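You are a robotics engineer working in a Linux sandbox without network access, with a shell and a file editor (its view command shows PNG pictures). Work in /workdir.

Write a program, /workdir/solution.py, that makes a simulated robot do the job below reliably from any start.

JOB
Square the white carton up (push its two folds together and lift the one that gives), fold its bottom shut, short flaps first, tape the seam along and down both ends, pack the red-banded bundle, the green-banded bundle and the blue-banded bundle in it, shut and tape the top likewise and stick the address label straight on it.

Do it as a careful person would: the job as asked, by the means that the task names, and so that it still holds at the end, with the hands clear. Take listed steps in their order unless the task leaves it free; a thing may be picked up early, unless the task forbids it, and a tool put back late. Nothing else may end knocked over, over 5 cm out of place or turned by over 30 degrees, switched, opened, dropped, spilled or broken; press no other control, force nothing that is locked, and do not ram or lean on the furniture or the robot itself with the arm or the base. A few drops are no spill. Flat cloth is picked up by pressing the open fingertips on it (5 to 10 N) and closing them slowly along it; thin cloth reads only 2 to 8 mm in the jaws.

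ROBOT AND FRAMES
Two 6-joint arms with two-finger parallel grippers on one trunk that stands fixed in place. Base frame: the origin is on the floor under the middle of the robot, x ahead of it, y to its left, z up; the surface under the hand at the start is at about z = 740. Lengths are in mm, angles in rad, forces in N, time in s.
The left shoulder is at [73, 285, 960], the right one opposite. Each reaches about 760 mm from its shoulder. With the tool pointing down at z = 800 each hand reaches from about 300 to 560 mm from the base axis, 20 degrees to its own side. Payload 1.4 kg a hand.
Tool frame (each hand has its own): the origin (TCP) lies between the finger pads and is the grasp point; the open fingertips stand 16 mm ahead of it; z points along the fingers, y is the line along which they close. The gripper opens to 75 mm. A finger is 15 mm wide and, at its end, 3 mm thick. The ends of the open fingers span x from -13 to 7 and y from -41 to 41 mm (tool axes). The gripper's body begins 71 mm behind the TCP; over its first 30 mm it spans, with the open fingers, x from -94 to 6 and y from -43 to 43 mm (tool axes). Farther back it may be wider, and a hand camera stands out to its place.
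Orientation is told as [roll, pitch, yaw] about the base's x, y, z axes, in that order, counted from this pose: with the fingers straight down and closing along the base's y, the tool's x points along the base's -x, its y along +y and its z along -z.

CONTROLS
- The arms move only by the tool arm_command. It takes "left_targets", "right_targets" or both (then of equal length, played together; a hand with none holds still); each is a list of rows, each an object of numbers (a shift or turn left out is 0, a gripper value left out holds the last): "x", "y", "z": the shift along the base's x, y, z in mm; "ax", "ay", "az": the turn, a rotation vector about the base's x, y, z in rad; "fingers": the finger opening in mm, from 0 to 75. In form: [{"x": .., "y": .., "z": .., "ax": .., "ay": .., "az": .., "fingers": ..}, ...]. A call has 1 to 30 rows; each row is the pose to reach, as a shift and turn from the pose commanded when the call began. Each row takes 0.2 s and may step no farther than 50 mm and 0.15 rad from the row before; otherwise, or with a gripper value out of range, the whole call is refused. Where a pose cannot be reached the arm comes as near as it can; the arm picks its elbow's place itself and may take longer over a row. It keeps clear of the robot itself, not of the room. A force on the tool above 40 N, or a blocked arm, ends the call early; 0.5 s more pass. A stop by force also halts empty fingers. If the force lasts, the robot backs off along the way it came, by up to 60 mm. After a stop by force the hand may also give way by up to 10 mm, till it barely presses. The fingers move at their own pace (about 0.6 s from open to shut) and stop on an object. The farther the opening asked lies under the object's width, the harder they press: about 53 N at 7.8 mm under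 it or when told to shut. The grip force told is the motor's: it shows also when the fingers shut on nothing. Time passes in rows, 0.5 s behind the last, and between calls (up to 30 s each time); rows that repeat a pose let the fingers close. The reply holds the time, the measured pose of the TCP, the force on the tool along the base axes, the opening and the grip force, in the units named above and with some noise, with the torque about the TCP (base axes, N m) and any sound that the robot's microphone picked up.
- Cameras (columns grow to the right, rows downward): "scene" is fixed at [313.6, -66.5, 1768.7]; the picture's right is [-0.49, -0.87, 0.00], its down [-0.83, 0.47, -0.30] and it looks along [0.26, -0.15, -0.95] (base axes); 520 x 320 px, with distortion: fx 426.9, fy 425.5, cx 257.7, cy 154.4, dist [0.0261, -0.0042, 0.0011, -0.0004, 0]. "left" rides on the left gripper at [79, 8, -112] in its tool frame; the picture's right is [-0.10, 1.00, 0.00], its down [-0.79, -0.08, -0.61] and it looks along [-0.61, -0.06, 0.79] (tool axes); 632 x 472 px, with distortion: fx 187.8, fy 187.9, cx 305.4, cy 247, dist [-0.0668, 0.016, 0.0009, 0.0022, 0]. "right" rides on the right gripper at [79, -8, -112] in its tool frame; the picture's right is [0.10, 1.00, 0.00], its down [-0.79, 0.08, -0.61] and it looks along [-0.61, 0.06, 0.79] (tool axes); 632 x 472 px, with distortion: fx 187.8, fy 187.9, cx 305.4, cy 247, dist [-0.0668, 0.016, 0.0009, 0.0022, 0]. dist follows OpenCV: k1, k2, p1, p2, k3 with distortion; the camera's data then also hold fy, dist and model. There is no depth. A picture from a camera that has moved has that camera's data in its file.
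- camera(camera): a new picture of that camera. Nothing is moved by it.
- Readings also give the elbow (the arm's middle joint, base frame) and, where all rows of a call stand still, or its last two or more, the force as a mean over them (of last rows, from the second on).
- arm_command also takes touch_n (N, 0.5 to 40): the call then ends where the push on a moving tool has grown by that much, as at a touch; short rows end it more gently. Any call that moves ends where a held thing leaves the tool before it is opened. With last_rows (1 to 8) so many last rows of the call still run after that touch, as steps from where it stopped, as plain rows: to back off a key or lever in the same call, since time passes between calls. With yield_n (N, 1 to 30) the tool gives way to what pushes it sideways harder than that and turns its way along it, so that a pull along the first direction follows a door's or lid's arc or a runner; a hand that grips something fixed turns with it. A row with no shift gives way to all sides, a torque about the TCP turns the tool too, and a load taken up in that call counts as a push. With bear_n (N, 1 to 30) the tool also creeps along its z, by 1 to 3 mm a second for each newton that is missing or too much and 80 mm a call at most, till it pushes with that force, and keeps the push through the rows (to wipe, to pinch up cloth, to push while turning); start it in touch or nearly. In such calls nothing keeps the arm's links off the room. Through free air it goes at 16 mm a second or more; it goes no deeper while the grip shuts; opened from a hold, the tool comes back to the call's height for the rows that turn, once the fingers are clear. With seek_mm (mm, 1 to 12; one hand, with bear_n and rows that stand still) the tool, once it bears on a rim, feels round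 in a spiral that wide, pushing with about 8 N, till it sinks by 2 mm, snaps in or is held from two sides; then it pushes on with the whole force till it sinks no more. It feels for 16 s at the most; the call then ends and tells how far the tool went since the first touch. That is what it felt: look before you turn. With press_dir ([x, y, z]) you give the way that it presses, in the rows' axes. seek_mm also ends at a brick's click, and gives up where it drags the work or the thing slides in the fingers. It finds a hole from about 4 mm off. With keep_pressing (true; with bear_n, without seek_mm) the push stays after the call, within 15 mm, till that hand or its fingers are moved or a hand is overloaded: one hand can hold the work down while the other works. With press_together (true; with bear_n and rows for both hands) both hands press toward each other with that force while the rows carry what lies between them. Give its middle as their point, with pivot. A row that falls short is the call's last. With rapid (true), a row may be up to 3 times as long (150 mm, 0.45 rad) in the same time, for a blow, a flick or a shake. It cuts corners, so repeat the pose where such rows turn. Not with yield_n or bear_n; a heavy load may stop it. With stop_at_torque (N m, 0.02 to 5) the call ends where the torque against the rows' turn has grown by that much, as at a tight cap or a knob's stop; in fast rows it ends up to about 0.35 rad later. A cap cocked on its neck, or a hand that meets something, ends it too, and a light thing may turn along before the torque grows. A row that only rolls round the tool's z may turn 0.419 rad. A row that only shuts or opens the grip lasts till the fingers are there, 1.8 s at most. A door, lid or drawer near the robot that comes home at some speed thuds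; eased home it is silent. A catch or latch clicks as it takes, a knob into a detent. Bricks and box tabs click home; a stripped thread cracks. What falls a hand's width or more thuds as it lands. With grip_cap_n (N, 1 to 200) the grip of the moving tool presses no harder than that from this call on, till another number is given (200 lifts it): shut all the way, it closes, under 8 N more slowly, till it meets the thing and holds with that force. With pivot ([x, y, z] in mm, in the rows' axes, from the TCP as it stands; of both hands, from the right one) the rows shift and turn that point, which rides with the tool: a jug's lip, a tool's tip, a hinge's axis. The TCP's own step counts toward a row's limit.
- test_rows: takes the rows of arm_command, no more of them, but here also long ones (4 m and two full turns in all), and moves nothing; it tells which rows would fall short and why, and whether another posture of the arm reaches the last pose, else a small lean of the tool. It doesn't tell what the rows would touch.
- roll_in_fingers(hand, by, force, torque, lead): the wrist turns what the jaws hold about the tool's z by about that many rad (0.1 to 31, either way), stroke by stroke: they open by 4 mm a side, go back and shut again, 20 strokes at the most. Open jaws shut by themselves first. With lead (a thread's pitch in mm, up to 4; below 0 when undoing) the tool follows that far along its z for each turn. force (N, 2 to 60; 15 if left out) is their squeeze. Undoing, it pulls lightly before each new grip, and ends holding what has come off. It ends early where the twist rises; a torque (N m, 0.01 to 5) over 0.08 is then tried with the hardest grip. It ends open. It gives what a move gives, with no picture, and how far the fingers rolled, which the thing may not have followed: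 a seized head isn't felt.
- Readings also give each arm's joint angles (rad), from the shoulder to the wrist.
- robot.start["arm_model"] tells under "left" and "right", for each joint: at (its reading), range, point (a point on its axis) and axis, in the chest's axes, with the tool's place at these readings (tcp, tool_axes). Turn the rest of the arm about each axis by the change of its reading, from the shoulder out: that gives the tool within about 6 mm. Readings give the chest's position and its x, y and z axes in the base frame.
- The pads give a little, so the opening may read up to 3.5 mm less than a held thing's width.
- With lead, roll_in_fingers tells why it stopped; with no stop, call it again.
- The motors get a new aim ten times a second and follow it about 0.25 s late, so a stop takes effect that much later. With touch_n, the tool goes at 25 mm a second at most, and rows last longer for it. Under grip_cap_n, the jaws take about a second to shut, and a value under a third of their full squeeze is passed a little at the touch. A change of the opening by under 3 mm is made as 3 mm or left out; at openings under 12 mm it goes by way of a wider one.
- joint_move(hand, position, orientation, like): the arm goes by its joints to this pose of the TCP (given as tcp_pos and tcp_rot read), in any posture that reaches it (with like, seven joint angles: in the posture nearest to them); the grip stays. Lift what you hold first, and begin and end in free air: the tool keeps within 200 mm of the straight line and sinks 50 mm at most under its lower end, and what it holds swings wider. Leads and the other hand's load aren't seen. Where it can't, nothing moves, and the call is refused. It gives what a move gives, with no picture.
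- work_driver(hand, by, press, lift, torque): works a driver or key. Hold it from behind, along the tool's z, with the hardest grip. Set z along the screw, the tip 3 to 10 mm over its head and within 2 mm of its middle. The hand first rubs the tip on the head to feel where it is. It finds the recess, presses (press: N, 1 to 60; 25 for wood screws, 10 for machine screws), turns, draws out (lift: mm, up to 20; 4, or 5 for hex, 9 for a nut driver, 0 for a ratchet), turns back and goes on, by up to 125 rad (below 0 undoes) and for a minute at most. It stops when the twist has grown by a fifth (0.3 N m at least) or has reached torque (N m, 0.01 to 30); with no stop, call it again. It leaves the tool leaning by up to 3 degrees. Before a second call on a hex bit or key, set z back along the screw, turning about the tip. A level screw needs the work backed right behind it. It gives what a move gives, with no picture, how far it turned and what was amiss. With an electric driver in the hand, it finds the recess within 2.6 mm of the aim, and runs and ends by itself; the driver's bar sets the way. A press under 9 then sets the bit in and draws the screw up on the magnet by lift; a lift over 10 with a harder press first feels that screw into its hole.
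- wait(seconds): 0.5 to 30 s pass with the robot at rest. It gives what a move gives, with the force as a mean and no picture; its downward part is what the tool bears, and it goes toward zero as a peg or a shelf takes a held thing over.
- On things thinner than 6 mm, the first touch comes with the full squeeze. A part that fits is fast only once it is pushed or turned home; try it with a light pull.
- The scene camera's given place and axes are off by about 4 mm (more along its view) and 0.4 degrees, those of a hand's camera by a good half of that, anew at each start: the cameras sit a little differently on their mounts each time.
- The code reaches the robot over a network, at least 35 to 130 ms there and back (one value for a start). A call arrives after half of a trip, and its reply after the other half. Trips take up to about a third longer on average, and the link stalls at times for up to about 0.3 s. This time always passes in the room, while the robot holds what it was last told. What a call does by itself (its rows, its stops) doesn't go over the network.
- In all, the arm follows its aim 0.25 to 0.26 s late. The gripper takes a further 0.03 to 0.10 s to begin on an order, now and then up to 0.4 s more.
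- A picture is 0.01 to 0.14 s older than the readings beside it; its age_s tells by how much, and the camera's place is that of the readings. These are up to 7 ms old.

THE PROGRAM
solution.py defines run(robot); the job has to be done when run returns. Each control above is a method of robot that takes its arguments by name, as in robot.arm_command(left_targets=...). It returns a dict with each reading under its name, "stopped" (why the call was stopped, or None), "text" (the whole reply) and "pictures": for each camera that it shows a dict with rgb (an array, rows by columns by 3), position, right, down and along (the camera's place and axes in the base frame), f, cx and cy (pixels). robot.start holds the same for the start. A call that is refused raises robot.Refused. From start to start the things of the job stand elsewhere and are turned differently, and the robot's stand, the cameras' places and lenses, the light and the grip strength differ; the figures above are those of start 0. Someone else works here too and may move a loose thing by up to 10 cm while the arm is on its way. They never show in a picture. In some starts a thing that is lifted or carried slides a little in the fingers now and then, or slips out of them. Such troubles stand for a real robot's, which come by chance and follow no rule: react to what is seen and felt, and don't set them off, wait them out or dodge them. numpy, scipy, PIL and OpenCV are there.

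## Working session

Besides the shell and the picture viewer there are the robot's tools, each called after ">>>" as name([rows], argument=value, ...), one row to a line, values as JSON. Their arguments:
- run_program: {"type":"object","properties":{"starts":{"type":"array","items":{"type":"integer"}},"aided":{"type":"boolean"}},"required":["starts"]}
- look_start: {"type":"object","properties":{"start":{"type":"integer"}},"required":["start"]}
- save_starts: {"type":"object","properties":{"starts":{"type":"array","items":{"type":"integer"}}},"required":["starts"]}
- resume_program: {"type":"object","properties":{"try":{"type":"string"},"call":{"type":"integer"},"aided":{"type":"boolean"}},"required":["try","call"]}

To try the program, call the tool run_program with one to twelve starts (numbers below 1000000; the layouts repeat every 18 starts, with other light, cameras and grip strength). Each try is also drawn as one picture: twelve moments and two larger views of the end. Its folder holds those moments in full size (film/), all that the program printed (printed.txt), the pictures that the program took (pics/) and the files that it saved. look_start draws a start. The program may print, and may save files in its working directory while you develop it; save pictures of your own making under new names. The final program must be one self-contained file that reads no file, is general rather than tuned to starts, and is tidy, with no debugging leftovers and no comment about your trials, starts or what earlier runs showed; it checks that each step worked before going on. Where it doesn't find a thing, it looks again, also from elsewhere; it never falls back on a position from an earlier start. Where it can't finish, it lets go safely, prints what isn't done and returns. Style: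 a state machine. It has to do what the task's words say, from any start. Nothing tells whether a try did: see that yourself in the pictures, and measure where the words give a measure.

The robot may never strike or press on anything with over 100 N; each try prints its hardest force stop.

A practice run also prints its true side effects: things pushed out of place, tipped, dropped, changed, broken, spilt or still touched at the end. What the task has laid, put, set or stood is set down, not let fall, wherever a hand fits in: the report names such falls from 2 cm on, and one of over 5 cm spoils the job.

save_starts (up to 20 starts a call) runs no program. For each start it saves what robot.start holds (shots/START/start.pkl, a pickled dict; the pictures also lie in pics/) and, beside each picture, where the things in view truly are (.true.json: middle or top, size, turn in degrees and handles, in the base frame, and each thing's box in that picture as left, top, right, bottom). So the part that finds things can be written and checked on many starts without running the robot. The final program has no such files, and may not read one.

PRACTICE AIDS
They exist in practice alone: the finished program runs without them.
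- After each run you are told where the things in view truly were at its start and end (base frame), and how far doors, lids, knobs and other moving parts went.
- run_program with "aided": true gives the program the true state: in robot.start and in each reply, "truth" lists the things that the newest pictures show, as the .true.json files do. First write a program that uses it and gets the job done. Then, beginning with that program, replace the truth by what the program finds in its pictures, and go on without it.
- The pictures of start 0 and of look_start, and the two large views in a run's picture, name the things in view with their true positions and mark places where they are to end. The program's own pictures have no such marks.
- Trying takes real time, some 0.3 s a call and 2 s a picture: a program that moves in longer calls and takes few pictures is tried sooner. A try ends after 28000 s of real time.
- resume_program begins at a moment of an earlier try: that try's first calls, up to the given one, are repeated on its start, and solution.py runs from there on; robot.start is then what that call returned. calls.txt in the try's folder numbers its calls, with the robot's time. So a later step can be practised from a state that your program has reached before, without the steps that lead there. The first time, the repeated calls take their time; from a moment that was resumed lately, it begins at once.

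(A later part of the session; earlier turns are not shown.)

```bash
cd /workdir && cat src/k_shut.py src/m_flip.py src/w_run.py
```

```text
# ---------------------------------------------------------------- folding the flaps shut

HEEL_TIP, HEEL_WAY = np.array([-12.0, 0, 15]), unit([81.0, 0, 80])      # the ridge behind the shut fingers
SPRUNG = 47 * DEG                                                       # where a flap rests that has been shut
SHUT = {(side, TOP): math.pi / 2 for side in SIDES}
LID_GUESSES = [SHUT | {(side, TOP): SPRUNG for side in sides} for sides in ((), ('front',), ('back',), SIDES)]
PADDLE = np.array([-40, 65.0, -58])                                     # on the broad back of an open finger
SHORT_STROKE = [(12, 17, 35, 7.5), (25, 15, 35, 8), (40, 12, 35, 7.5), (55, 8, 35, 7), (70, 2, 30, 6.5),
                (85, -6, 25, 6.5), (96, -14, 20, 7), (104, -21, 18, 7),
                (104, -21, 18, 7)]                                      # the flap's angle, the heel's slope and overlap, the force
LONG_STROKE = [(12, 12, 9.5), (25, 10, 10.5), (37, 8, 11), (50, 6, 11.5), (60, 4, 10.5), (72, 2, 9.5), (83, 0, 9),
               (90, 0, 10)]                                             # the flap's angle, the paddle's roll, the force


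def heel_step(spot, way, slope, back, push, yaw=0, roll=0):
    """The heel on a spot, some way back from the fingertips, which point along a way and rise by a slope."""
    ahead = about(Z, yaw * DEG) @ way * math.cos(slope * DEG) + Z * math.sin(slope * DEG)
    R = axes(ahead, x=Z) @ about(Z, roll * DEG) @ axes(HEEL_WAY, x=X).T
    point = HEEL_TIP - back * HEEL_WAY - Y * np.sign(R[2, 1]) * (3 + 0.22 * back) * min(1, abs(roll) / 15)
    return Step(placed(spot, R, point), push, 0, point)


def short_stroke(carton, side, yaw=0, roll=0, shift=0):
    """The heel bears on the free edge of a short flap, and slides it in and down from where it stands."""
    way, now = -carton.wall(side).R[:, 2], carton.angles[side, TOP] / DEG
    stages = [stage for stage in SHORT_STROKE if stage[0] > now + 8]
    stages = [(now, stages[0][1], 35, force) for force in (3, 6.5)] + stages
    return [heel_step(carton.flap(side, TOP, angle * DEG).at([shift, FLAP, BOARD]) - 8 * Z * (angle < 90), way, slope,
                      back, force * (0.15 * way * (angle < 80) - Z), yaw, roll) for angle, slope, back, force in stages]


def long_step(carton, side, angle, roll, force):
    """The left paddle bears on the left end of a long flap's free edge."""
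    along, inward = carton.pose.R[:, 0], -carton.wall(side).R[:, 2]
    R = axes(along - 0.14 * Z, y=-Z) @ about(Z, -SIDES[side][1] * roll * DEG)
    spot = carton.flap(side, TOP, angle * DEG).at([0, FLAP, BOARD]) - 90 * along
    return Step(placed(spot, R, PADDLE), force * (0.12 * inward - Z), 75, PADDLE)


def long_stroke(carton, side):
    """The paddle slides a long flap in and down from where it stands."""
    now = carton.angles[side, TOP] / DEG
    stages = [stage for stage in LONG_STROKE if stage[0] > min(now, 70) + 6]
    return [long_step(carton, side, *stage) for stage in [(now, stages[0][1], force) for force in (3, 7)] + stages]


def bridge_step(carton, height, force, back=0, aside=0):
    """The right heel across the free edges of both short flaps."""
    return heel_step(carton.lid.at([back - 3, 25 + aside, height]), -carton.pose.R[:, 0], 0, 59, -force * Z, 0, -8)


def latch_step(carton, height, force):
    """The right fingertips on the folded front flap."""
    return heel_step(carton.lid.at([65, -32, height]), -carton.pose.R[:, 0], -14, 0, -force * Z, 0, -8)


def bear(job, arm, steps, settled=3):
    """Goes through steps that press down, harder where the tool lags behind and less hard where it runs ahead."""
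    extra = 0.0
    for number, step in enumerate(steps):
        for _ in range(3):
            job.follow({arm: [Step(step.pose, step.push - extra * Z, step.fingers, step.point)]}, 60)
            if number > 2 and number % 2: job.trace(number, round(extra, 1))
            behind = lag(arm)[2] * (number >= settled)
            extra = np.clip(extra + 0.12 * behind, -1, 3.5)
            if behind < 9:
                break
        if behind > 22:
            raise Failed('a flap does not give')


def spread(job):
    """Bends the long flap outward that leans in most, since the short ones catch on it."""
    job.rest(job.left)
    carton = find_carton(job, dict.fromkeys(SHORT, (-6, 80)) | dict.fromkeys(LONG, (-12, 28)), along=X)
    own, side = carton.at(Pose()), max(LONG, key=lambda side: carton.angles[side, TOP])
    lean = carton.angles[side, TOP] / DEG
    job.trace('spread', side, round(lean, 1))
    if lean < 0.5:
        return line_up
    angles = np.interp(range(6), (0, 3, 5), (lean, max(-8 - lean, -28), -3)) * DEG
    grips = flap_pinches(side)
    tools, options = own.flap(side, TOP, angles)[:, None] @ grips, []
    for arm in job.arms:
        score = job.rate(arm, carton.pose @ join(tools, drawn_off(tools[::5])), opening=24, touching=True,
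                         ignore=('arm', 'carton')).min(0)
        score = np.minimum(score, hand_room(own, tools[0], 24) / 10) - np.abs(grips.p[:, 0]) / 200
        options.append((score.max(), arm, tools[:, score.argmax()]))
    _, arm, tools = max(options, key=lambda option: option[0])
    pose = pinch_flap(job, arm, tools[0]).pose
    job.follow({arm: [Step(pose @ tool, -6 * Z) for tool in tools] + [Step(pose @ tools[-1])]}, 30)
    job.grip(arm, 30)
    job.move(arm, pose @ drawn_off(tools[-1]), speed=60)
    job.note_carton(job.carton.folded({(side, TOP): 0.0}))
    return line_up


def fold_short(job):
    """Breaks the creases of the short flaps, so that they stay half folded."""
    carton = job.carton
    side = next((side for side in SHORT if carton.angles[side, TOP] < 49 * DEG), None)
    if not side or carton.closing:
        return fold_long
    if max(carton.angles[side, TOP] for side in LONG) > (6 + 2 * job.visits[spread]) * DEG:
        return spread
    arm, options = job.left if side == 'left' else job.right, grid(span(30, 10), span(45, 15), span(25, 25))
    poses = stack([stack([step.pose for step in short_stroke(carton, side, *one)[1::2]]) for one in options])
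    score = np.minimum(job.rate(arm, poses, opening=0, ignore=('arm', 'carton')),
                       hand_room(carton, poses, 0, ('carton ' + side,)) / 15).min(1)
    chosen = options[(score - np.abs(options) @ [1 / 200, 1 / 300, 1 / 300]).argmax()]
    job.rest(job.other(arm))
    carton = hover(job, arm, lambda seen: short_stroke(seen, side, *chosen)[0].pose + 28 * Z, 0)
    steps = short_stroke(carton, side, *chosen)
    bear(job, arm, steps)
    job.follow({arm: [Step(steps[-4].pose), Step(steps[-5].pose + 55 * Z)]}, 80)
    job.note_carton(job.carton.folded({(side, TOP): 55 * DEG}))
    job.rest(job.left)
    find_carton(job, {side: (-6, 80)})
    return fold_short if side == 'left' else line_up


def fold_down(job, side, upto=90):
    """Brings the left hand over a long flap and folds it. Gives the steps beyond an angle, which are left out."""
    eye = job.right if side == 'front' else job.left
    steps = long_stroke(hover(job, job.left, lambda seen: long_stroke(seen, side)[0].pose + 25 * Z, 75, eye), side)
    later = sum(stage[0] > upto for stage in LONG_STROKE)
    bear(job, job.left, steps[:len(steps) - later])
    return steps[len(steps) - later:]


def holds_lid(job):
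    """Whether the left hand still bears on the shut flaps."""
    return job.left.aim.push is not None and abs(lag(job.left)[2]) < 12


def fold_long(job):
    """Holds the short flaps down and folds the long ones over them; the left hand stays to keep all shut."""
    left, right = job.arms
    if not job.carton.closing:
        carton = hover(job, right, lambda seen: bridge_step(seen, 85, 0).pose, 0)
        bear(job, right, [bridge_step(carton, *mark) for mark in ((45, 1), (30, 4, -7), (15, 7, -13), (0, 11, -15))])
        if lag(right)[2] > 10:
            raise Failed('the short flaps do not go down')
        job.note_carton(job.carton.folded({(side, TOP): 95 * DEG for side in SHORT}))
        steps = fold_down(job, 'front', 50)
        job.follow({right: [bridge_step(carton, *mark) for mark in ((8, 0, -10), (45, 0, 25, 8), (100, 0, 80, 10))]}, 80)
        bear(job, left, steps, 0)
    else:
        fold_down(job, 'front')
    job.note_carton(job.carton.folded({(side, TOP): math.pi / 2 for side in (*SHORT, 'front')}))
    carton = hover(job, right, lambda seen: latch_step(seen, 30, 0).pose, 0)
    bear(job, right, [latch_step(carton, 4, force) for force in (3, 11)])
    job.follow({left: [Step(left.true_pose()), Step(left.true_pose() + 100 * Z)]}, 100)
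    fold_down(job, 'back')
    job.move(left, left.aim.pose, push=-12 * Z, point=PADDLE)
    job.follow({right: [latch_step(carton, height, 0) for height in (4, 50)]}, 80)
    job.note_carton(job.carton.folded(SHUT))
    carton = find_carton(job, guesses=LID_GUESSES)
    job.trace('shut')
    if not holds_lid(job) or min(carton.angles[side, TOP] for side in LONG) < 80 * DEG:
        raise Failed('the long flaps are not held shut')
    return swing


def review_flaps(job):
    """Sees how the flaps stand after they had to be let go."""
    eased = {(side, TOP): min(job.carton.angles[side, TOP], 55 * DEG) for side in SIDES}
    guesses = [eased, eased | {('front', TOP): SPRUNG}, LID_GUESSES[-1], SHUT]
    find_carton(job, {} if job.carton.closing else dict.fromkeys(SHORT, (-6, 80)), guesses)
    return line_up


# ---------------------------------------------------------------- turning the carton over

SPREAD, SQUEEZE = 54.0, 8.0


def rolling_path(carton, goal, angle):
    """The carton's poses as it is lifted, rolled about its length by an angle, and set down at a goal."""
    corners, end = carton_corners(carton.at(Pose())), goal @ Pose(R=about(X, -angle))
    parts = np.r_[0, np.linspace(0, 1, round(abs(angle) / (15 * DEG)) + 1), 1]
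    poses = stack([carton.pose.toward(end, part) @ Pose(R=about(X, part * angle)) for part in parts])
    low = poses.at(corners)[..., 2].min(-1)
    lagging = np.minimum(low, (poses @ Pose(R=about(X, -0.16 * angle * parts))).at(corners)[..., 2].min(-1))
    return poses + (TABLE - np.r_[low[0], lagging[1:-1] - 20, low[-1]])[:, None] * Z


def plan_roll(job, carton, goal, angle):
    """The score of a roll, the carton's path, and the poses of both tools along it.

    The spread left fingertips bear on the left wall and turn it; the right ones serve as a pivot.
    """
    path, own, ease = rolling_path(carton, goal, angle), carton.at(Pose()), dict(ignore=('arm', 'carton'))
    height, leans, options = own.balls()[:, 2].mean() / 2, span(30, 7.5) * DEG, []
    for roll in np.arange(0, 360, 15) * DEG:
        turns = about(Z, roll) @ READ_UPRIGHT @ about(Y, leans)
        grips = own.wall('left') @ placed([0, height, BOARD] + 9 * np.abs(np.sin(leans))[:, None] * Z, turns, TIP - 3 * X)
        scores = job.rate(job.left, path[:, None] @ grips, opening=SPREAD, **ease) - np.abs(leans) / 3
        if scores.max(1).min() > 0:
            chosen, score = job.sequence(scores, grips.R, 2.0)
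            options.append((score, path @ grips[chosen]))
    if not options:
        return -9, path, None
    score, left = max(options, key=lambda option: option[0])
    along = path.R[len(path.p) // 2, :, 0]
    turns = TURNS[TURNS[:, :, 2] @ along < -0.75]
    right = placed((path @ own.wall('right')).at([0, height, BOARD + 2])[:, None], turns, TIP)
    scores = np.minimum(job.rate(job.right, right, opening=0, **ease),
                        hand_room(own, Pose(10 * X) @ path.inverse()[:, None] @ right, 0) / 8).min(0)
    apart_from = right[[0, -1]] + 22 * path.R[[0, -1], None, :, 0]
    scores = np.minimum(scores, job.rate(job.right, apart_from, opening=0, **ease).min(0) + 0.25)
    best = (scores - 2 * np.maximum(0.87 + turns[:, :, 2] @ along, 0)).argmax()
    room = min((thing.distance(path.at(own.balls()[:, :3])).min() for name, thing in job.things.items()
                if not name.startswith('carton')))
    return min(score, scores[best], room / 25), path, {job.left: left, job.right: right[:, best]}


def carry_between(job, path, tools, fingers=(SPREAD, SPREAD)):
    """Squeezes the carton between both hands, takes it along a path, and lets go."""
    inward = {arm: arm.side * path.R[:, :, 0] for arm in tools}
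    for arm in (job.right, job.left):
        job.travel(arm, tools[arm][0] + -22 * inward[arm][0], fingers[job.arms.index(arm)])
        job.settle(arm, 2)

    def hold(stages, force, gap=0, down=0):
        job.follow({arm: [Step(tools[arm][k] + -gap * inward[arm][k], force * inward[arm][k] - down * Z)
                          for k in stages] for arm in tools}, 70 if len(stages) > 1 else 40)
        job.trace(stages[-1], force)
        return norm(job.left.true_pose().at(TIP) - job.right.true_pose().at(TIP))

    hold([0], 0, 2)
    hold([0], 3)
    for arm in tools:
        tools[arm] += np.clip(lag(arm) @ inward[arm][0], -10, 10) * inward[arm]
    width, last = hold([0], SQUEEZE), len(path.p) - 1
    for stage in range(1, last, 2):
        if hold([stage, min(stage + 1, last - 1)], SQUEEZE) < width - 25:
            raise Failed('the carton has slipped from between the hands')
    hold([last], SQUEEZE, down=1)
    hold([last], 0)
    hold([last], 0, 24)
    job.note_carton(job.carton.at(path[last]))


def roll_carton(job, goal, angles):
    """Takes the carton between both hands, rolls it over about its length and sets it down near a goal."""
    plans = []
    for change in grid((0, -20, -40, -60, -85), (0, 25), [0]):
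        if max((plan[0] for plan in plans), default=0) < 0.45:
            plans += [plan_roll(job, job.carton, slid(goal, change), angle) for angle in angles]
    score, path, tools = max(plans, key=lambda plan: plan[0])
    job.trace('roll', np.round([plan[0] for plan in plans], 2), goal.p, path.p[-1])
    if score < 0.05:
        raise Failed('the hands cannot turn the carton over here')
    carry_between(job, path, tools, (SPREAD, 0))


def plan_slide(job, goal):
    """The score of sliding the shut carton between both hands to a goal, its path, and the poses of both tools."""
    own, tools = job.carton.at(Pose()), {}
    path = stack([job.carton.pose.toward(goal, part) for part in np.linspace(0, 1, 4)])
    scores = [job.table_room(path[1:].at(grid(span(113, 38), span(78, 39), (-45, 0, 50))), ('carton',), 45).min() / 20]
    leans, spins, tilts = grid(np.arange(10, 81, 14), (0, 180), span(30, 15)).T * DEG
    for arm, side in zip(job.arms, SHORT) if scores[0] > 0 else ():
        wall, out = own.wall(side), SIDES[side]
        grips = placed(wall.at([0, 8, 12]), wall.R @ about(Z, tilts) @ about(X, leans) @ axes(-Y, y=X) @ about(Z, spins), TIP)
        gaps = hand_room(own, grips, SPREAD)
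        grips += -gaps[:, None] * out
        poses = join(path[:, None] @ grips, path[[0, -1], None] @ (grips + 35 * out))
        score = np.minimum(job.rate(arm, poses, opening=SPREAD, ignore=('arm', 'carton')).min(0), gaps + 2)
        best = (np.minimum(score, 0.8) - np.abs(tilts) / 3 - np.abs(leans - 0.7) / 10).argmax()
        tools[arm] = path @ grips[best]
        scores.append(score[best])
    return min(scores), path, tools


def turn_over(job):
    """Stands the carton on its taped bottom."""
    job.rest(job.left)
    goal = work_place(job, ON_BOTTOM) @ Pose(R=about(X, 0 if job.carton.taped else math.pi))
    up = job.carton.pose.R[2] * goal.R[2, 2]
    roll_carton(job, goal, (math.pi, -math.pi) if up[2] < -0.5 else [-math.pi / 2 * np.sign(up[1])])
    return review_carton


def review_carton(job):
    """Sees which side the carton has come to rest on."""
    job.rest(job.left)
    shots = [job.look_from(job.right, carton_corners(job.carton), (260, 380), 0.75, afresh) for afresh in (False, True)]
    options = []
    for yaw, quarters in grid([0] if job.seams else (0, -60, 60), range(4 if job.seams else 2)):
        guess = job.carton.at(slid(job.carton.pose, (0, 0, yaw)) @ Pose(R=about(X, quarters * math.pi / 2)))
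        guess = guess.at(guess.pose + (TABLE - carton_corners(guess)[:, 2].min()) * Z)
        fits = sorted((locate_carton(shot, guess, 130, {}) for shot in shots), key=lambda one: -one[1])
        options.append((fits[0][1] + fits[1][1] + 0.15 * (yaw == quarters == 0), fits[0][0]))
    carton = max(options, key=lambda option: option[0])[1]
    job.trace('review', np.round([option[0] for option in options], 2))
    upright = abs(carton.pose.R[2, 2]) > 0.5
    job.note_carton(carton.righted() if upright else carton)
    if job.seams and not (upright and job.carton.taped):
        return turn_over
    return line_up if upright else stand_up


# ---------------------------------------------------------------- the state machine

PATIENCE, MOST_VISITS = 3, 25
AFTER_FAILURE = {square_up: place_flat, stand_up: review_carton, line_up: review_carton, fold_short: spread,
                 fold_long: review_flaps, swing: review_flaps, take_gun: review_flaps, tape: check_tape,
                 put_gun_down: check_tape, check_tape: review_flaps, turn_over: review_carton, pack: line_up,
                 take_label: reach_label, stick_label: review_label}     # other states are tried again


def ease_off(job, arm):
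    job.move(arm, arm.true_pose())


def put_back(job, arm):
    """Lays what a hand holds where it came from."""
    if arm.held and job.taken == 'gun':
        put_gun_down(job)
    elif arm.held and job.taken == 'carton':
        set_carton_down(job, arm, job.carton.pose)
    elif arm.held:
        colour = job.taken.split()[-1]
        lay_bundle(job, arm, colour, arm.grasp, job.bundles[colour])


def set_down(job, arm):
    """Lowers what a hand still holds till it rests on what is below, and opens the fingers."""
    if arm.held:
        centres, radii = arm.balls(arm.q)
        job.shift(arm, (TABLE - (centres[:, 2] - radii).min()) * Z, touch_n=8)
        job.grip(arm, 75)
        job.shift(arm, 50 * Z)


def let_go(job, arms):
    """Ends all pushing, lays down what is held, and draws the arms back; the higher one first."""
    arms = sorted(arms, key=lambda arm: -arm.read.p[2])
    for act in (ease_off, put_back, put_back, set_down, Job.rest, Job.rest):
        for arm in arms:
            with suppress(Exception):
                act(job, arm)


def report(job):
    steps = {'squaring the carton up': job.carton, 'shutting and taping its bottom': job.seams > 0,
             **{f'packing the {colour}-banded bundle': colour in job.packed for colour in BANDS},
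             'shutting and taping its top': job.seams > 1, 'sticking the label on': job.label_place}
    undone = [name for name, done in steps.items() if not done]
    print('Not done: ' + ', '.join(undone) if undone else 'The carton is packed, taped and labelled.')


def enter(job, state):
    return state(job)


def recover(job, state):
    """Lets go as far as is needed after a state has failed, and gives the state in which that can be made good."""
    if state is take_gun and holds_lid(job):
        let_go(job, [job.right])
        return take_gun
    if not job.label_hold:
        let_go(job, job.arms)
    return AFTER_FAILURE.get(state, state)


def work(job, state):
    """Each state does one step, checks it, and gives the next."""
    failures = Counter()
    while state and job.visits[state] < MOST_VISITS:
        job.visits[state] += 1
        try:
            failures[state], state = 0, enter(job, state)
        except Exception as reason:
            print(f'{state.__name__}: {reason}')
            failures[state] += 1
            if failures[state] <= PATIENCE:
                state = recover(job, state)
            elif state is return_gun:
                let_go(job, job.arms)
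                state = reach_label
            else:
                break
    let_go(job, job.arms)
    report(job)


def run(robot):
    work(Job(robot), survey)
```

```bash
cd /workdir && cat src/c_see.py src/d_carton.py
```

```text
# ---------------------------------------------------------------- seeing

def whiteness(rgb):
    return rgb.min(-1) / 80


def hues(rgb):
    """How much redder, and how much bluer, than green each pixel is."""
    logs = np.log(rgb + 10)
    return logs[..., 0] - logs[..., 1], logs[..., 2] - logs[..., 1]


def unlettered(values):
    """Fills in the thin white lettering on a coloured ground."""
    return cv2.morphologyEx(values, cv2.MORPH_CLOSE, np.ones((5, 5)))


def redness(rgb):
    red, blue = hues(rgb)
    return unlettered(np.maximum(red + 0.35 * np.minimum(blue, 0), 0.15))


def greenness(rgb):
    red, blue = hues(rgb)
    return unlettered(1.5 * np.maximum(-red - np.maximum(blue, 0), -0.1))


def blueness(rgb):
    return unlettered(np.maximum(-warmth(rgb), -0.2))


def warmth(rgb):
    red, blue = hues(rgb)
    return red - blue


def middle(values):
    """The median of those values that are known; NaN if there are too few."""
    values = np.ravel(values)
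    return np.median(values[np.isfinite(values)]) if np.isfinite(values).sum() > 2 else np.nan


def mount_of(arm, picture):
    """The camera's pose in the tool frame."""
    return arm.read.inverse() @ Pose(picture['position'], axes(picture['along'], x=np.array(picture['right'])))


class Shot:
    """A picture from a hand's camera, freed of its distortion, with the robot itself blanked out."""

    def __init__(self, body, arm, picture):
        self.arm, self.bent, self.mount = arm, arm.bent(), mount_of(arm, picture)
        lens = np.array([[picture['f'], 0, picture['cx']], [0, picture['fy'], picture['cy']], [0, 0, 1]])
        self.lens = lens + [[0, 0, 24], [0, 0, 16], [0, 0, 0]]
        height, width = picture['rgb'].shape[:2]
        self.size = (width + 48, height + 32)
        u, v = cv2.initUndistortRectifyMap(lens, np.array(picture['dist'], float), None, self.lens, self.size,
                                           cv2.CV_32FC1)
        self.rgb = cv2.remap(picture['rgb'], u, v, cv2.INTER_CUBIC, borderMode=cv2.BORDER_REPLICATE)
        self.blank = (u < 2) | (u > width - 3) | (v < 2) | (v > height - 3) | self.robot_in_view(body)
        self.blank[[0, -1]] = self.blank[:, [0, -1]] = True

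    def robot_in_view(self, body):
        camera = self.camera()
        rows, columns = (np.arange(1.5, n, 4) for n in self.size[::-1])
        rays = unit(grid(rows, columns, [1])[:, [1, 0, 2]] @ np.linalg.inv(self.lens).T)
        covered = np.zeros(len(rays), bool)
        for arm in body.arms:
            centres, radii = arm.balls(arm.q, arm.opening)
            centres, radii = camera.local(centres), radii + (4 if arm is self.arm else 10)
            apart = norm(centres)
            far = apart > radii + 26
            covered |= (rays @ centres[far].T > np.sqrt(apart[far] ** 2 - radii[far] ** 2)).any(-1)
        return cv2.resize(covered.reshape(len(rows), -1).astype(np.uint8), self.size) > 0

    def camera(self, errors=None):
        errors = self.arm.errors if errors is None else errors
        return (self.arm.true_pose(self.bent, errors) @ self.mount).nudged(errors[9:])

    def pixels(self, local):
        """Pixels of points in the camera's frame; those behind it come out far outside the picture."""
        depth = np.maximum(local[..., 2:], 1e-3)
        return local[..., :2] / depth * np.diag(self.lens)[:2] + self.lens[:2, 2]

    @lru_cache(maxsize=26)
    def layer(self, colour, blur):
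        """A measure of colour at each pixel; NaN where the picture is blank."""
        values = colour(cv2.GaussianBlur(self.rgb.astype(np.float32), (0, 0), 0.6))
        return np.where(self.blank, np.float32('nan'), cv2.GaussianBlur(values, (0, 0), blur or 0.1))

    def pick(self, colour, pixels, blur=1):
        u, v = (np.clip(pixels[..., k] + 0.5, 0, self.size[k] - 1).astype(np.int32) for k in (0, 1))
        return self.layer(colour, blur)[v, u]

    def colour_at(self, colour, points, blocks=()):
        """The colour at which points show; NaN where they are hidden."""
        camera = self.camera()
        values = self.pick(colour, self.pixels(camera.local(points)))
        for thing in (SHELF, *blocks):
            values[thing.hides(camera.p, points)] = np.nan
        return values

    def trace(self, outline, camera):
        """Where the points of an outline show, and the outward normals of their edges in the picture."""
        at, ahead, beside = (self.pixels(camera.local(outline.points + d)) for d in (0, outline.along, outline.out))
        normal = unit((ahead - at)[:, ::-1] * [1, -1] + 1e-9)
        return at, normal * np.sign(((beside - at) * normal).sum(-1))[:, None]

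    def edges(self, outline, camera, radius, blocks=()):
        """Seeks the steepest fall of colour across an outline, within a radius in pixels.

        Gives the numbers of the points for which one is found, its pixels and normals, and how many were in view.
        """
        at, normal = self.trace(outline, camera)
        shown = outline.faces(camera.p) & np.isfinite(self.pick(outline.colour, at, 0))
        for thing in (SHELF, *blocks):
            shown &= ~thing.hides(camera.p, outline.points)
        index, steps = np.flatnonzero(shown), span(radius + 0.75, 0.25)
        line = at[index, None] + steps[:, None] * normal[index, None]
        values = map_coordinates(self.layer(outline.colour, 0), [line[..., 1], line[..., 0]], order=1, cval=np.nan)
        fall, steps = np.nan_to_num(values[:, :-6] - values[:, 6:]), steps[3:-3]
        peak, top = fall.argmax(1), fall.max(1)
        weight = np.clip(fall - 0.7 * top[:, None], 0, None) * (np.abs(steps - steps[peak][:, None]) < 2)
        found = at[index] + ((weight * steps).sum(1) / (weight.sum(1) + 1e-9))[:, None] * normal[index]
        good = (top > 0.14) & (peak > 0) & (peak < len(steps) - 1)
        return index[good], found[good], normal[index[good]], len(index)


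class Outline:
    """Points on the edges at which a colour falls off.

    Each comes with the way along its edge, the way out of its face, that face's normal, and the normal of
    a like face across the edge (or zero), which has to be turned away for the edge to show.
    """

    def __init__(self, colour, rows):
        self.colour, self.rows = colour, np.reshape(rows, (-1, 5, 3))
        self.points, self.along, self.out, self.face, self.across = self.rows.transpose(1, 0, 2)

    def __add__(self, other):
        return Outline(self.colour, np.vstack([self.rows, other.rows]))

    def __getitem__(self, index):
        return Outline(self.colour, self.rows[index])

    def at(self, pose):
        rows = self.rows @ pose.R.T
        rows[:, 0] += pose.p
        return Outline(self.colour, rows)

    def beside(self, normal):
        """The same edges with a like face of this normal across them."""
        rows = self.rows.copy()
        rows[:, 4] = normal
        return Outline(self.colour, rows)

    def faces(self, eye):
        """Which points are turned so that they show from an eye (or an array of eyes)."""
        return ((eye @ self.face.T > (self.points * self.face).sum(-1))
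                & (eye @ self.across.T <= (self.points * self.across).sum(-1)))


def edge(a, b, out, face=Z, across=(0, 0, 0), spacing=5.0):
    """The rows of an outline for one straight edge."""
    a, b = np.array(a, float), np.array(b, float)
    count = max(1, round(norm(b - a) / spacing) - 1)
    return [(a + (b - a) * (k + 1) / (count + 1), unit(b - a), out, face, across) for k in range(count)]


def rectangle(low, high, z, spacing=5.0):
    """The rows of an outline for a level rectangle."""
    (x0, y0), (x1, y1) = low, high
    return [row for a, b, out in (((x0, y0), (x1, y0), -Y), ((x1, y0), (x1, y1), X), ((x1, y1), (x0, y1), Y),
                                  ((x0, y1), (x0, y0), -X)) for row in edge((*a, z), (*b, z), out, spacing=spacing)]


def support(shots, outline, poses, gap):
    """How much the colour falls across an outline, from a gap inside to a gap outside, at each of the poses."""
    total = np.zeros(len(poses.p))
    pairs = np.vstack([outline.points - gap * outline.out, outline.points + gap * outline.out])
    for shot in shots:
        seen = shot.camera().inverse() @ poses
        blur = int(np.clip(0.6 * gap * shot.lens[0, 0] / np.median(norm(seen.at(pairs.mean(0)))), 1, 5))
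        for part in np.array_split(np.arange(len(total)), len(total) * len(pairs) // 200000 + 1):
            inner, outer = np.split(shot.pick(outline.colour, shot.pixels(seen[part].at(pairs)), blur), 2, -1)
            shown = outline.faces(seen[part].inverse().p)
            total[part] += np.nansum(np.clip(inner - outer, -0.4, 0.7) * shown, -1)
    return total


def search(shots, outline, pose, reach, swing, step, pull=0.0):
    """The pose with the most support for an outline, within a reach (x, y) and a swing (degrees) of a first one.

    Pull is the support that the square of the distance from the first one costs.
    """
    per_mm = 1.3 / DEG / norm(outline.points[:, :2]).max()
    changes = grid(*(span(r, step) for r in np.broadcast_to(reach, 2)), span(swing, step * per_mm))
    thinned = outline[np.unique(np.linspace(0, len(outline.points) - 1, max(40, 2000000 // len(changes))).astype(int))]
    scores = support(shots, thinned, slid(pose, changes), 0.8 * step) - pull * norm(changes[:, :2]) ** 2
    while step > 2.5:
        step /= 2
        near = grid(*[(-step, 0, step)] * 3) * [1, 1, per_mm * (swing > 0)]
        changes = np.unique(np.round((changes[np.argsort(-scores)[:16], None] + near).reshape(-1, 3), 3), axis=0)
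        scores = support(shots, outline, slid(pose, changes), max(step, 2.5)) - pull * norm(changes[:, :2]) ** 2
    return slid(pose, changes[scores.argmax()])


def fit(shots, model, spread, blocks=(), radii=(5, 3, 2)):
    """Fits the unknowns of a model, which gives an outline for them, to the edges in pictures.

    Gives the unknowns, their doubt, and the part of the outline in view that lies on an edge.
    """
    x, cameras = np.zeros(len(spread)), [shot.camera() for shot in shots]
    for radius in radii:
        outline = model(x)
        marks = [shot.edges(outline, camera, radius, blocks) for shot, camera in zip(shots, cameras)]

        def misfit(unknowns):
            points = model(unknowns).points
            return np.concatenate([((shot.pixels(camera.local(points[index])) - found) * normal).sum(-1)
                                   for shot, camera, (index, found, normal, _) in zip(shots, cameras, marks)])

        x, doubt = solve(misfit, x, spread, max(0.6, radius / 5), 4)
    return x, doubt, (np.abs(misfit(x)) < 1.3).sum() / max(sum(mark[3] for mark in marks), 20)


def locate(shots, outline, pose, reach, swing, step, blocks=(), rise=0.01):
    """Seeks a rigid thing that lies level. Gives its pose and how much of it was found, 0 if too little.

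    Rise is the doubt about its height, as the arm that carries the camera sees it.
    """
    pose = search(shots, outline, pose, reach, swing, step)
    x, doubt, part = fit(shots, lambda x: outline.at(slid(pose, x[:3]) + x[3] * Z), (8, 8, 6, rise), blocks)
    return slid(pose, x[:3]) + x[3] * Z, part * (doubt[:3].max() < 2 + rise / 3)


def locate_held(shot, outline, hold, doubt, arm=None):
    """The tool's pose in the frame of a thing that may have slid, and tipped by some degrees, in the fingers."""
    tool, own = (arm or shot.arm).true_pose(), outline.at(hold.inverse())
    changes, found = grid(span(24, 3), [0], span(15, 3), span(4 * doubt, 4)), []
    slips = Pose(changes[:, :3], about(Y, changes[:, 3] * DEG))
    scores = support([shot], own, tool @ slips, 2.5) * (1 - norm(changes) / 150)
    for slip in [slips[k] for k in np.argsort(-scores)[:3]] + [Pose()]:
        x, _, part = fit([shot], lambda x: own.at(tool @ slip.nudged(x)), (4, 0.7, 2 * doubt, 0.2, doubt, 0.4),
                         radii=(8, 5, 3, 2))
        found.append((part - norm(slip.nudged(x).p) / 200, hold @ slip.nudged(x).inverse()))
    part, seen = max(found, key=lambda one: one[0])
    return seen if part > 0.4 else hold


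def sighting(shot, outline):
    """Lays an outline on a picture whose camera may be some degrees off; gives the edges found, or None."""
    camera = shot.camera()
    change = grid([0], [0], [0], span(7.2, 1.2), span(7.2, 1.2), span(5, 2.5))
    turned = Pose(camera.p, camera.R @ turn(change[:, 3:] * DEG))
    change = change[support([shot], outline[::2], camera @ turned.inverse(), 5).argmax()]
    for radius in (8, 5, 3, 2):
        index, found, normal, shown = shot.edges(outline, camera.nudged(change), radius)
        if len(index) < max(40, 0.45 * shown):
            return None

        def misfit(x):
            return ((shot.pixels(camera.nudged(x).local(outline.points[index])) - found) * normal).sum(-1)

        change = solve(misfit, change, [15] * 3 + [4] * 3, max(0.4, radius / 6), 4)[0]
    return (shot, index, found, normal) if np.median(np.abs(misfit(change))) < 0.5 else None


def calibrate(sightings, outline, pose):
    """Finds the errors of the arms, and the pose of a thing on the table, from its outline in many pictures."""
    arms = list({shot.arm: None for shot, *_ in sightings})

    def misfit(x):
        points, parts = slid(pose, x[:3]).at(outline.points), []
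        for shot, index, found, normal in sightings:
            camera = shot.camera(x[3:].reshape(-1, 15)[arms.index(shot.arm)])
            parts.append(((shot.pixels(camera.local(points[index[::2]])) - found[::2]) * normal[::2]).sum(-1))
        return np.concatenate(parts)

    spread = np.array([40, 40, 8] + ([1.5] * 6 + [12, 4, 2] + [2.5] * 3 + [0.2] * 3) * len(arms)) / 1.5
    x = solve(misfit, np.zeros(len(spread)), spread, 0.4, 9)[0]
    for arm, errors in zip(arms, x[3:].reshape(-1, 15)):
        arm.errors = errors
    return slid(pose, x[:3]), np.median(np.abs(misfit(x)))


# ---------------------------------------------------------------- the carton

HALF = np.array([110.0, 75.0, 50.5])    # inner half sizes; x along the seam, z toward the top flaps
BOARD, FLAP = 3.0, 77.0
SIDES = {'left': -X, 'right': X, 'front': -Y, 'back': Y}
SHORT, LONG = ('left', 'right'), ('front', 'back')
TOP, BOTTOM = 1, -1
ON_FLAPS, ON_BOTTOM = TABLE + HALF[2] + FLAP, TABLE + HALF[2] + BOARD    # the height of its middle as it stands


def half_width(side):
    return HALF[1] if side in SHORT else HALF[0]


def cut_edges(width):
    """The three cut edges of both faces of a flap, and the far side of the brown strip on its free edge."""
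    rows = []
    for z, face in ((BOARD, Z), (0, -Z)):
        rows += edge((-width, FLAP, z), (width, FLAP, z), Y, face, spacing=7)
        rows += edge((-width, FLAP, z), (width, FLAP, z), -face, Y, face, spacing=10)
        for s in (1, -1):
            rows += edge((s * width, 0, z), (s * width, FLAP, z), s * X, face, spacing=7)
    return Outline(whiteness, rows)


CUT_EDGES = {side: cut_edges(half_width(side) - 2.4) for side in SIDES}
CREASES = {(side, s): Outline(whiteness, edge((-half_width(side), s, BOARD), (half_width(side), s, BOARD), s * Y,
                                              spacing=7)) for side in SIDES for s in (1, -1)}
CORNERS = {(side, s): Outline(whiteness, edge((s * (half_width(side) + 1), -48, BOARD),
                                              (s * (half_width(side) + 1), 48, BOARD), s * X, spacing=7))
           for side in SIDES for s in (1, -1)}


class Carton:
    """The opened carton: its pose, how far it is out of square, and how far each flap is folded in."""

    def __init__(self, pose, skew=0.0, angles=None):
        self.pose, self.skew = pose, skew
        self.angles = {(side, end): 0.0 for side in SIDES for end in (TOP, BOTTOM)} | (angles or {})

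    @property
    def taped(self):
        return self.angles['front', BOTTOM] > 1

    @property
    def closing(self):
        """Whether a long flap at the top has been folded over the short ones."""
        return max(self.angles[side, TOP] for side in LONG) > 30 * DEG

    @property
    def lid(self):
        """The frame in the middle of the opening at its top, under the long flaps when they are shut."""
        return self.pose @ Pose(HALF[2] * Z)

    def at(self, pose):
        return Carton(pose, self.skew, self.angles)

    def folded(self, angles):
        return Carton(self.pose, self.skew, self.angles | angles)

    def righted(self):
        """The standing carton with its sides and ends renamed, so that its top is up and its left is to the left."""
        carton = self
        for axis, wrong in ((X, self.pose.R[2, 2] < 0), (Z, self.pose.R[1, 0] > 0)):
            if wrong:
                R = about(axis, math.pi)
                names = {side: max(SIDES, key=lambda other: SIDES[other] @ R @ SIDES[side]) for side in SIDES}
                angles = {(names[side], end * round(R[2, 2])): angle for (side, end), angle in carton.angles.items()}
                carton = Carton(carton.pose @ Pose(R=R), carton.skew * R[2, 2], angles)
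        return carton

    def wall(self, side, end=TOP):
        """The frame in the middle of a wall's inner face: y toward one end, z outward."""
        n, leaning = SIDES[side], about(Z, self.skew) @ SIDES[side]
        middle, out = (n * HALF[0], leaning) if side in SHORT else (leaning * HALF[1], n)
        return self.pose @ Pose(middle, axes(out, y=end * Z))

    def flap(self, side, end, angle=None):
        """The frame in the middle of a flap's crease: y toward its free edge, z out of its outer face."""
        angle = self.angles[side, end] if angle is None else angle
        return self.wall(side, end) @ Pose([0, 46.5 if side in SHORT else 50.5, 0], about(X, -angle))

    def blocks(self):
        parts = {}
        for side in SIDES:
            width = half_width(side)
            parts[f'carton {side} wall'] = block(self.wall(side), (-width, -50.5, 0), (width, 50.5, BOARD))
            for end in (TOP, BOTTOM):
                parts[f'carton {side} flap {end}'] = block(self.flap(side, end), (3 - width, 0, 0),
                                                           (width - 3, FLAP, BOARD))
        return parts

    def balls(self):
        spots = [part.pose.at(grid(span(part.half[0] - 4, 40), span(part.half[1] - 4, 40), [0]))
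                 for part in self.blocks().values()]
        return np.insert(np.vstack(spots), 3, 5, 1)

    def outline(self, without=()):
        """The edges at which the white board may stand out from what lies behind it."""
        walls, parts = {side: self.wall(side) for side in SIDES}, []
        for side, wall in walls.items():
            for s in (1, -1):
                neighbour = max(walls.values(), key=lambda other: s * other.R[:, 2] @ wall.R[:, 0])
                parts.append(CORNERS[side, s].at(wall).beside(neighbour.R[:, 2]))
            for end in (end for end in (TOP, BOTTOM) if (side, end) not in without):
                flap, cut = self.flap(side, end), CUT_EDGES[side]
                shut = sum(self.angles[other, end] > 85 * DEG for other in LONG)
                if shut and (side in SHORT or end == BOTTOM):
                    cut = cut[:0]
                elif shut == 2:
                    cut = cut[cut.points[:, 1] < FLAP - 1]
                parts += [cut.at(flap), CREASES[side, -1].at(flap).beside(wall.R[:, 2]),
                          CREASES[side, 1].at(self.flap(side, end, 0)).beside(flap.R[:, 2])]
        return Outline(whiteness, np.vstack([part.rows for part in parts]))


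def flap_angle(shot, carton, side, angles):
    """The one of some angles at which the edges of a top flap show best; the nearer to its last, the better."""
    walls, edges = [part for name, part in carton.blocks().items() if f'{side} flap {TOP}' not in name], CUT_EDGES[side]
    flaps = carton.flap(side, TOP, angles)
    inner, outer = (shot.colour_at(whiteness, flaps.at(edges.points + gap * edges.out), walls) for gap in (-2.5, 2.5))
    shown = edges.faces(flaps.inverse().at(shot.camera().p))
    scores = np.nansum(np.clip(inner - outer, -0.4, 0.7) * shown, -1)
    return angles[(scores - 3 * np.abs(angles - carton.angles[side, TOP])).argmax()]


def fit_carton(shots, carton, loose, rise=0.01, blocks=()):
    def model(x):
        angles = {(side, TOP): carton.angles[side, TOP] + change * DEG for side, change in zip(SIDES, x[5:])}
        return Carton(slid(carton.pose, x[:3]) + x[3] * Z, carton.skew + x[4] * DEG, carton.angles | angles)

    spread = [8, 8, 3, rise, 0.01 if carton.taped else 1.5]
    spread += [4 if side in loose else 0.7 if carton.angles[side, TOP] < 85 * DEG else 0.01 for side in SIDES]
    x, doubt, part = fit(shots, lambda x: model(x).outline(), spread, (*carton.blocks().values(), *blocks), (5, 3, 2, 2))
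    return model(x), part * (doubt[:3].max() < 1.5 + rise / 3)


def locate_carton(shot, carton, reach, loose, rise=0.01, blocks=()):
    """Seeks the carton near where it was; loose gives the range of angles of those top flaps that have moved.

    Gives the carton and how much of it was found, 0 if too little.
    """
    found = []
    for skew in carton.skew + span(0 if max(carton.angles.values()) > 0.5 or reach < 35 else 12, 4) * DEG:
        firm = Carton(Pose(), skew, carton.angles).outline([(side, TOP) for side in loose])
        points, eye = carton.pose.at(firm.points), shot.camera().p
        firm = firm[~np.any([part.hides(eye, points) for part in (*carton.blocks().values(), *blocks)], 0)]
        pose = search([shot], firm, carton.pose, reach, reach / 4, min(reach / 3, 10), 12 / reach ** 2)
        guess = Carton(pose, skew, carton.angles)
        found.append(fit_carton([shot], guess, loose, rise, blocks))
        for side, ends in loose.items():
            guess = guess.folded({(side, TOP): flap_angle(shot, guess, side, np.arange(*ends, 1.5) * DEG)})
            if abs(guess.angles[side, TOP] - carton.angles[side, TOP]) > 3 * DEG:
                found.append(fit_carton([shot], guess, loose, rise, blocks))
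    return max(found, key=lambda one: one[1])
```

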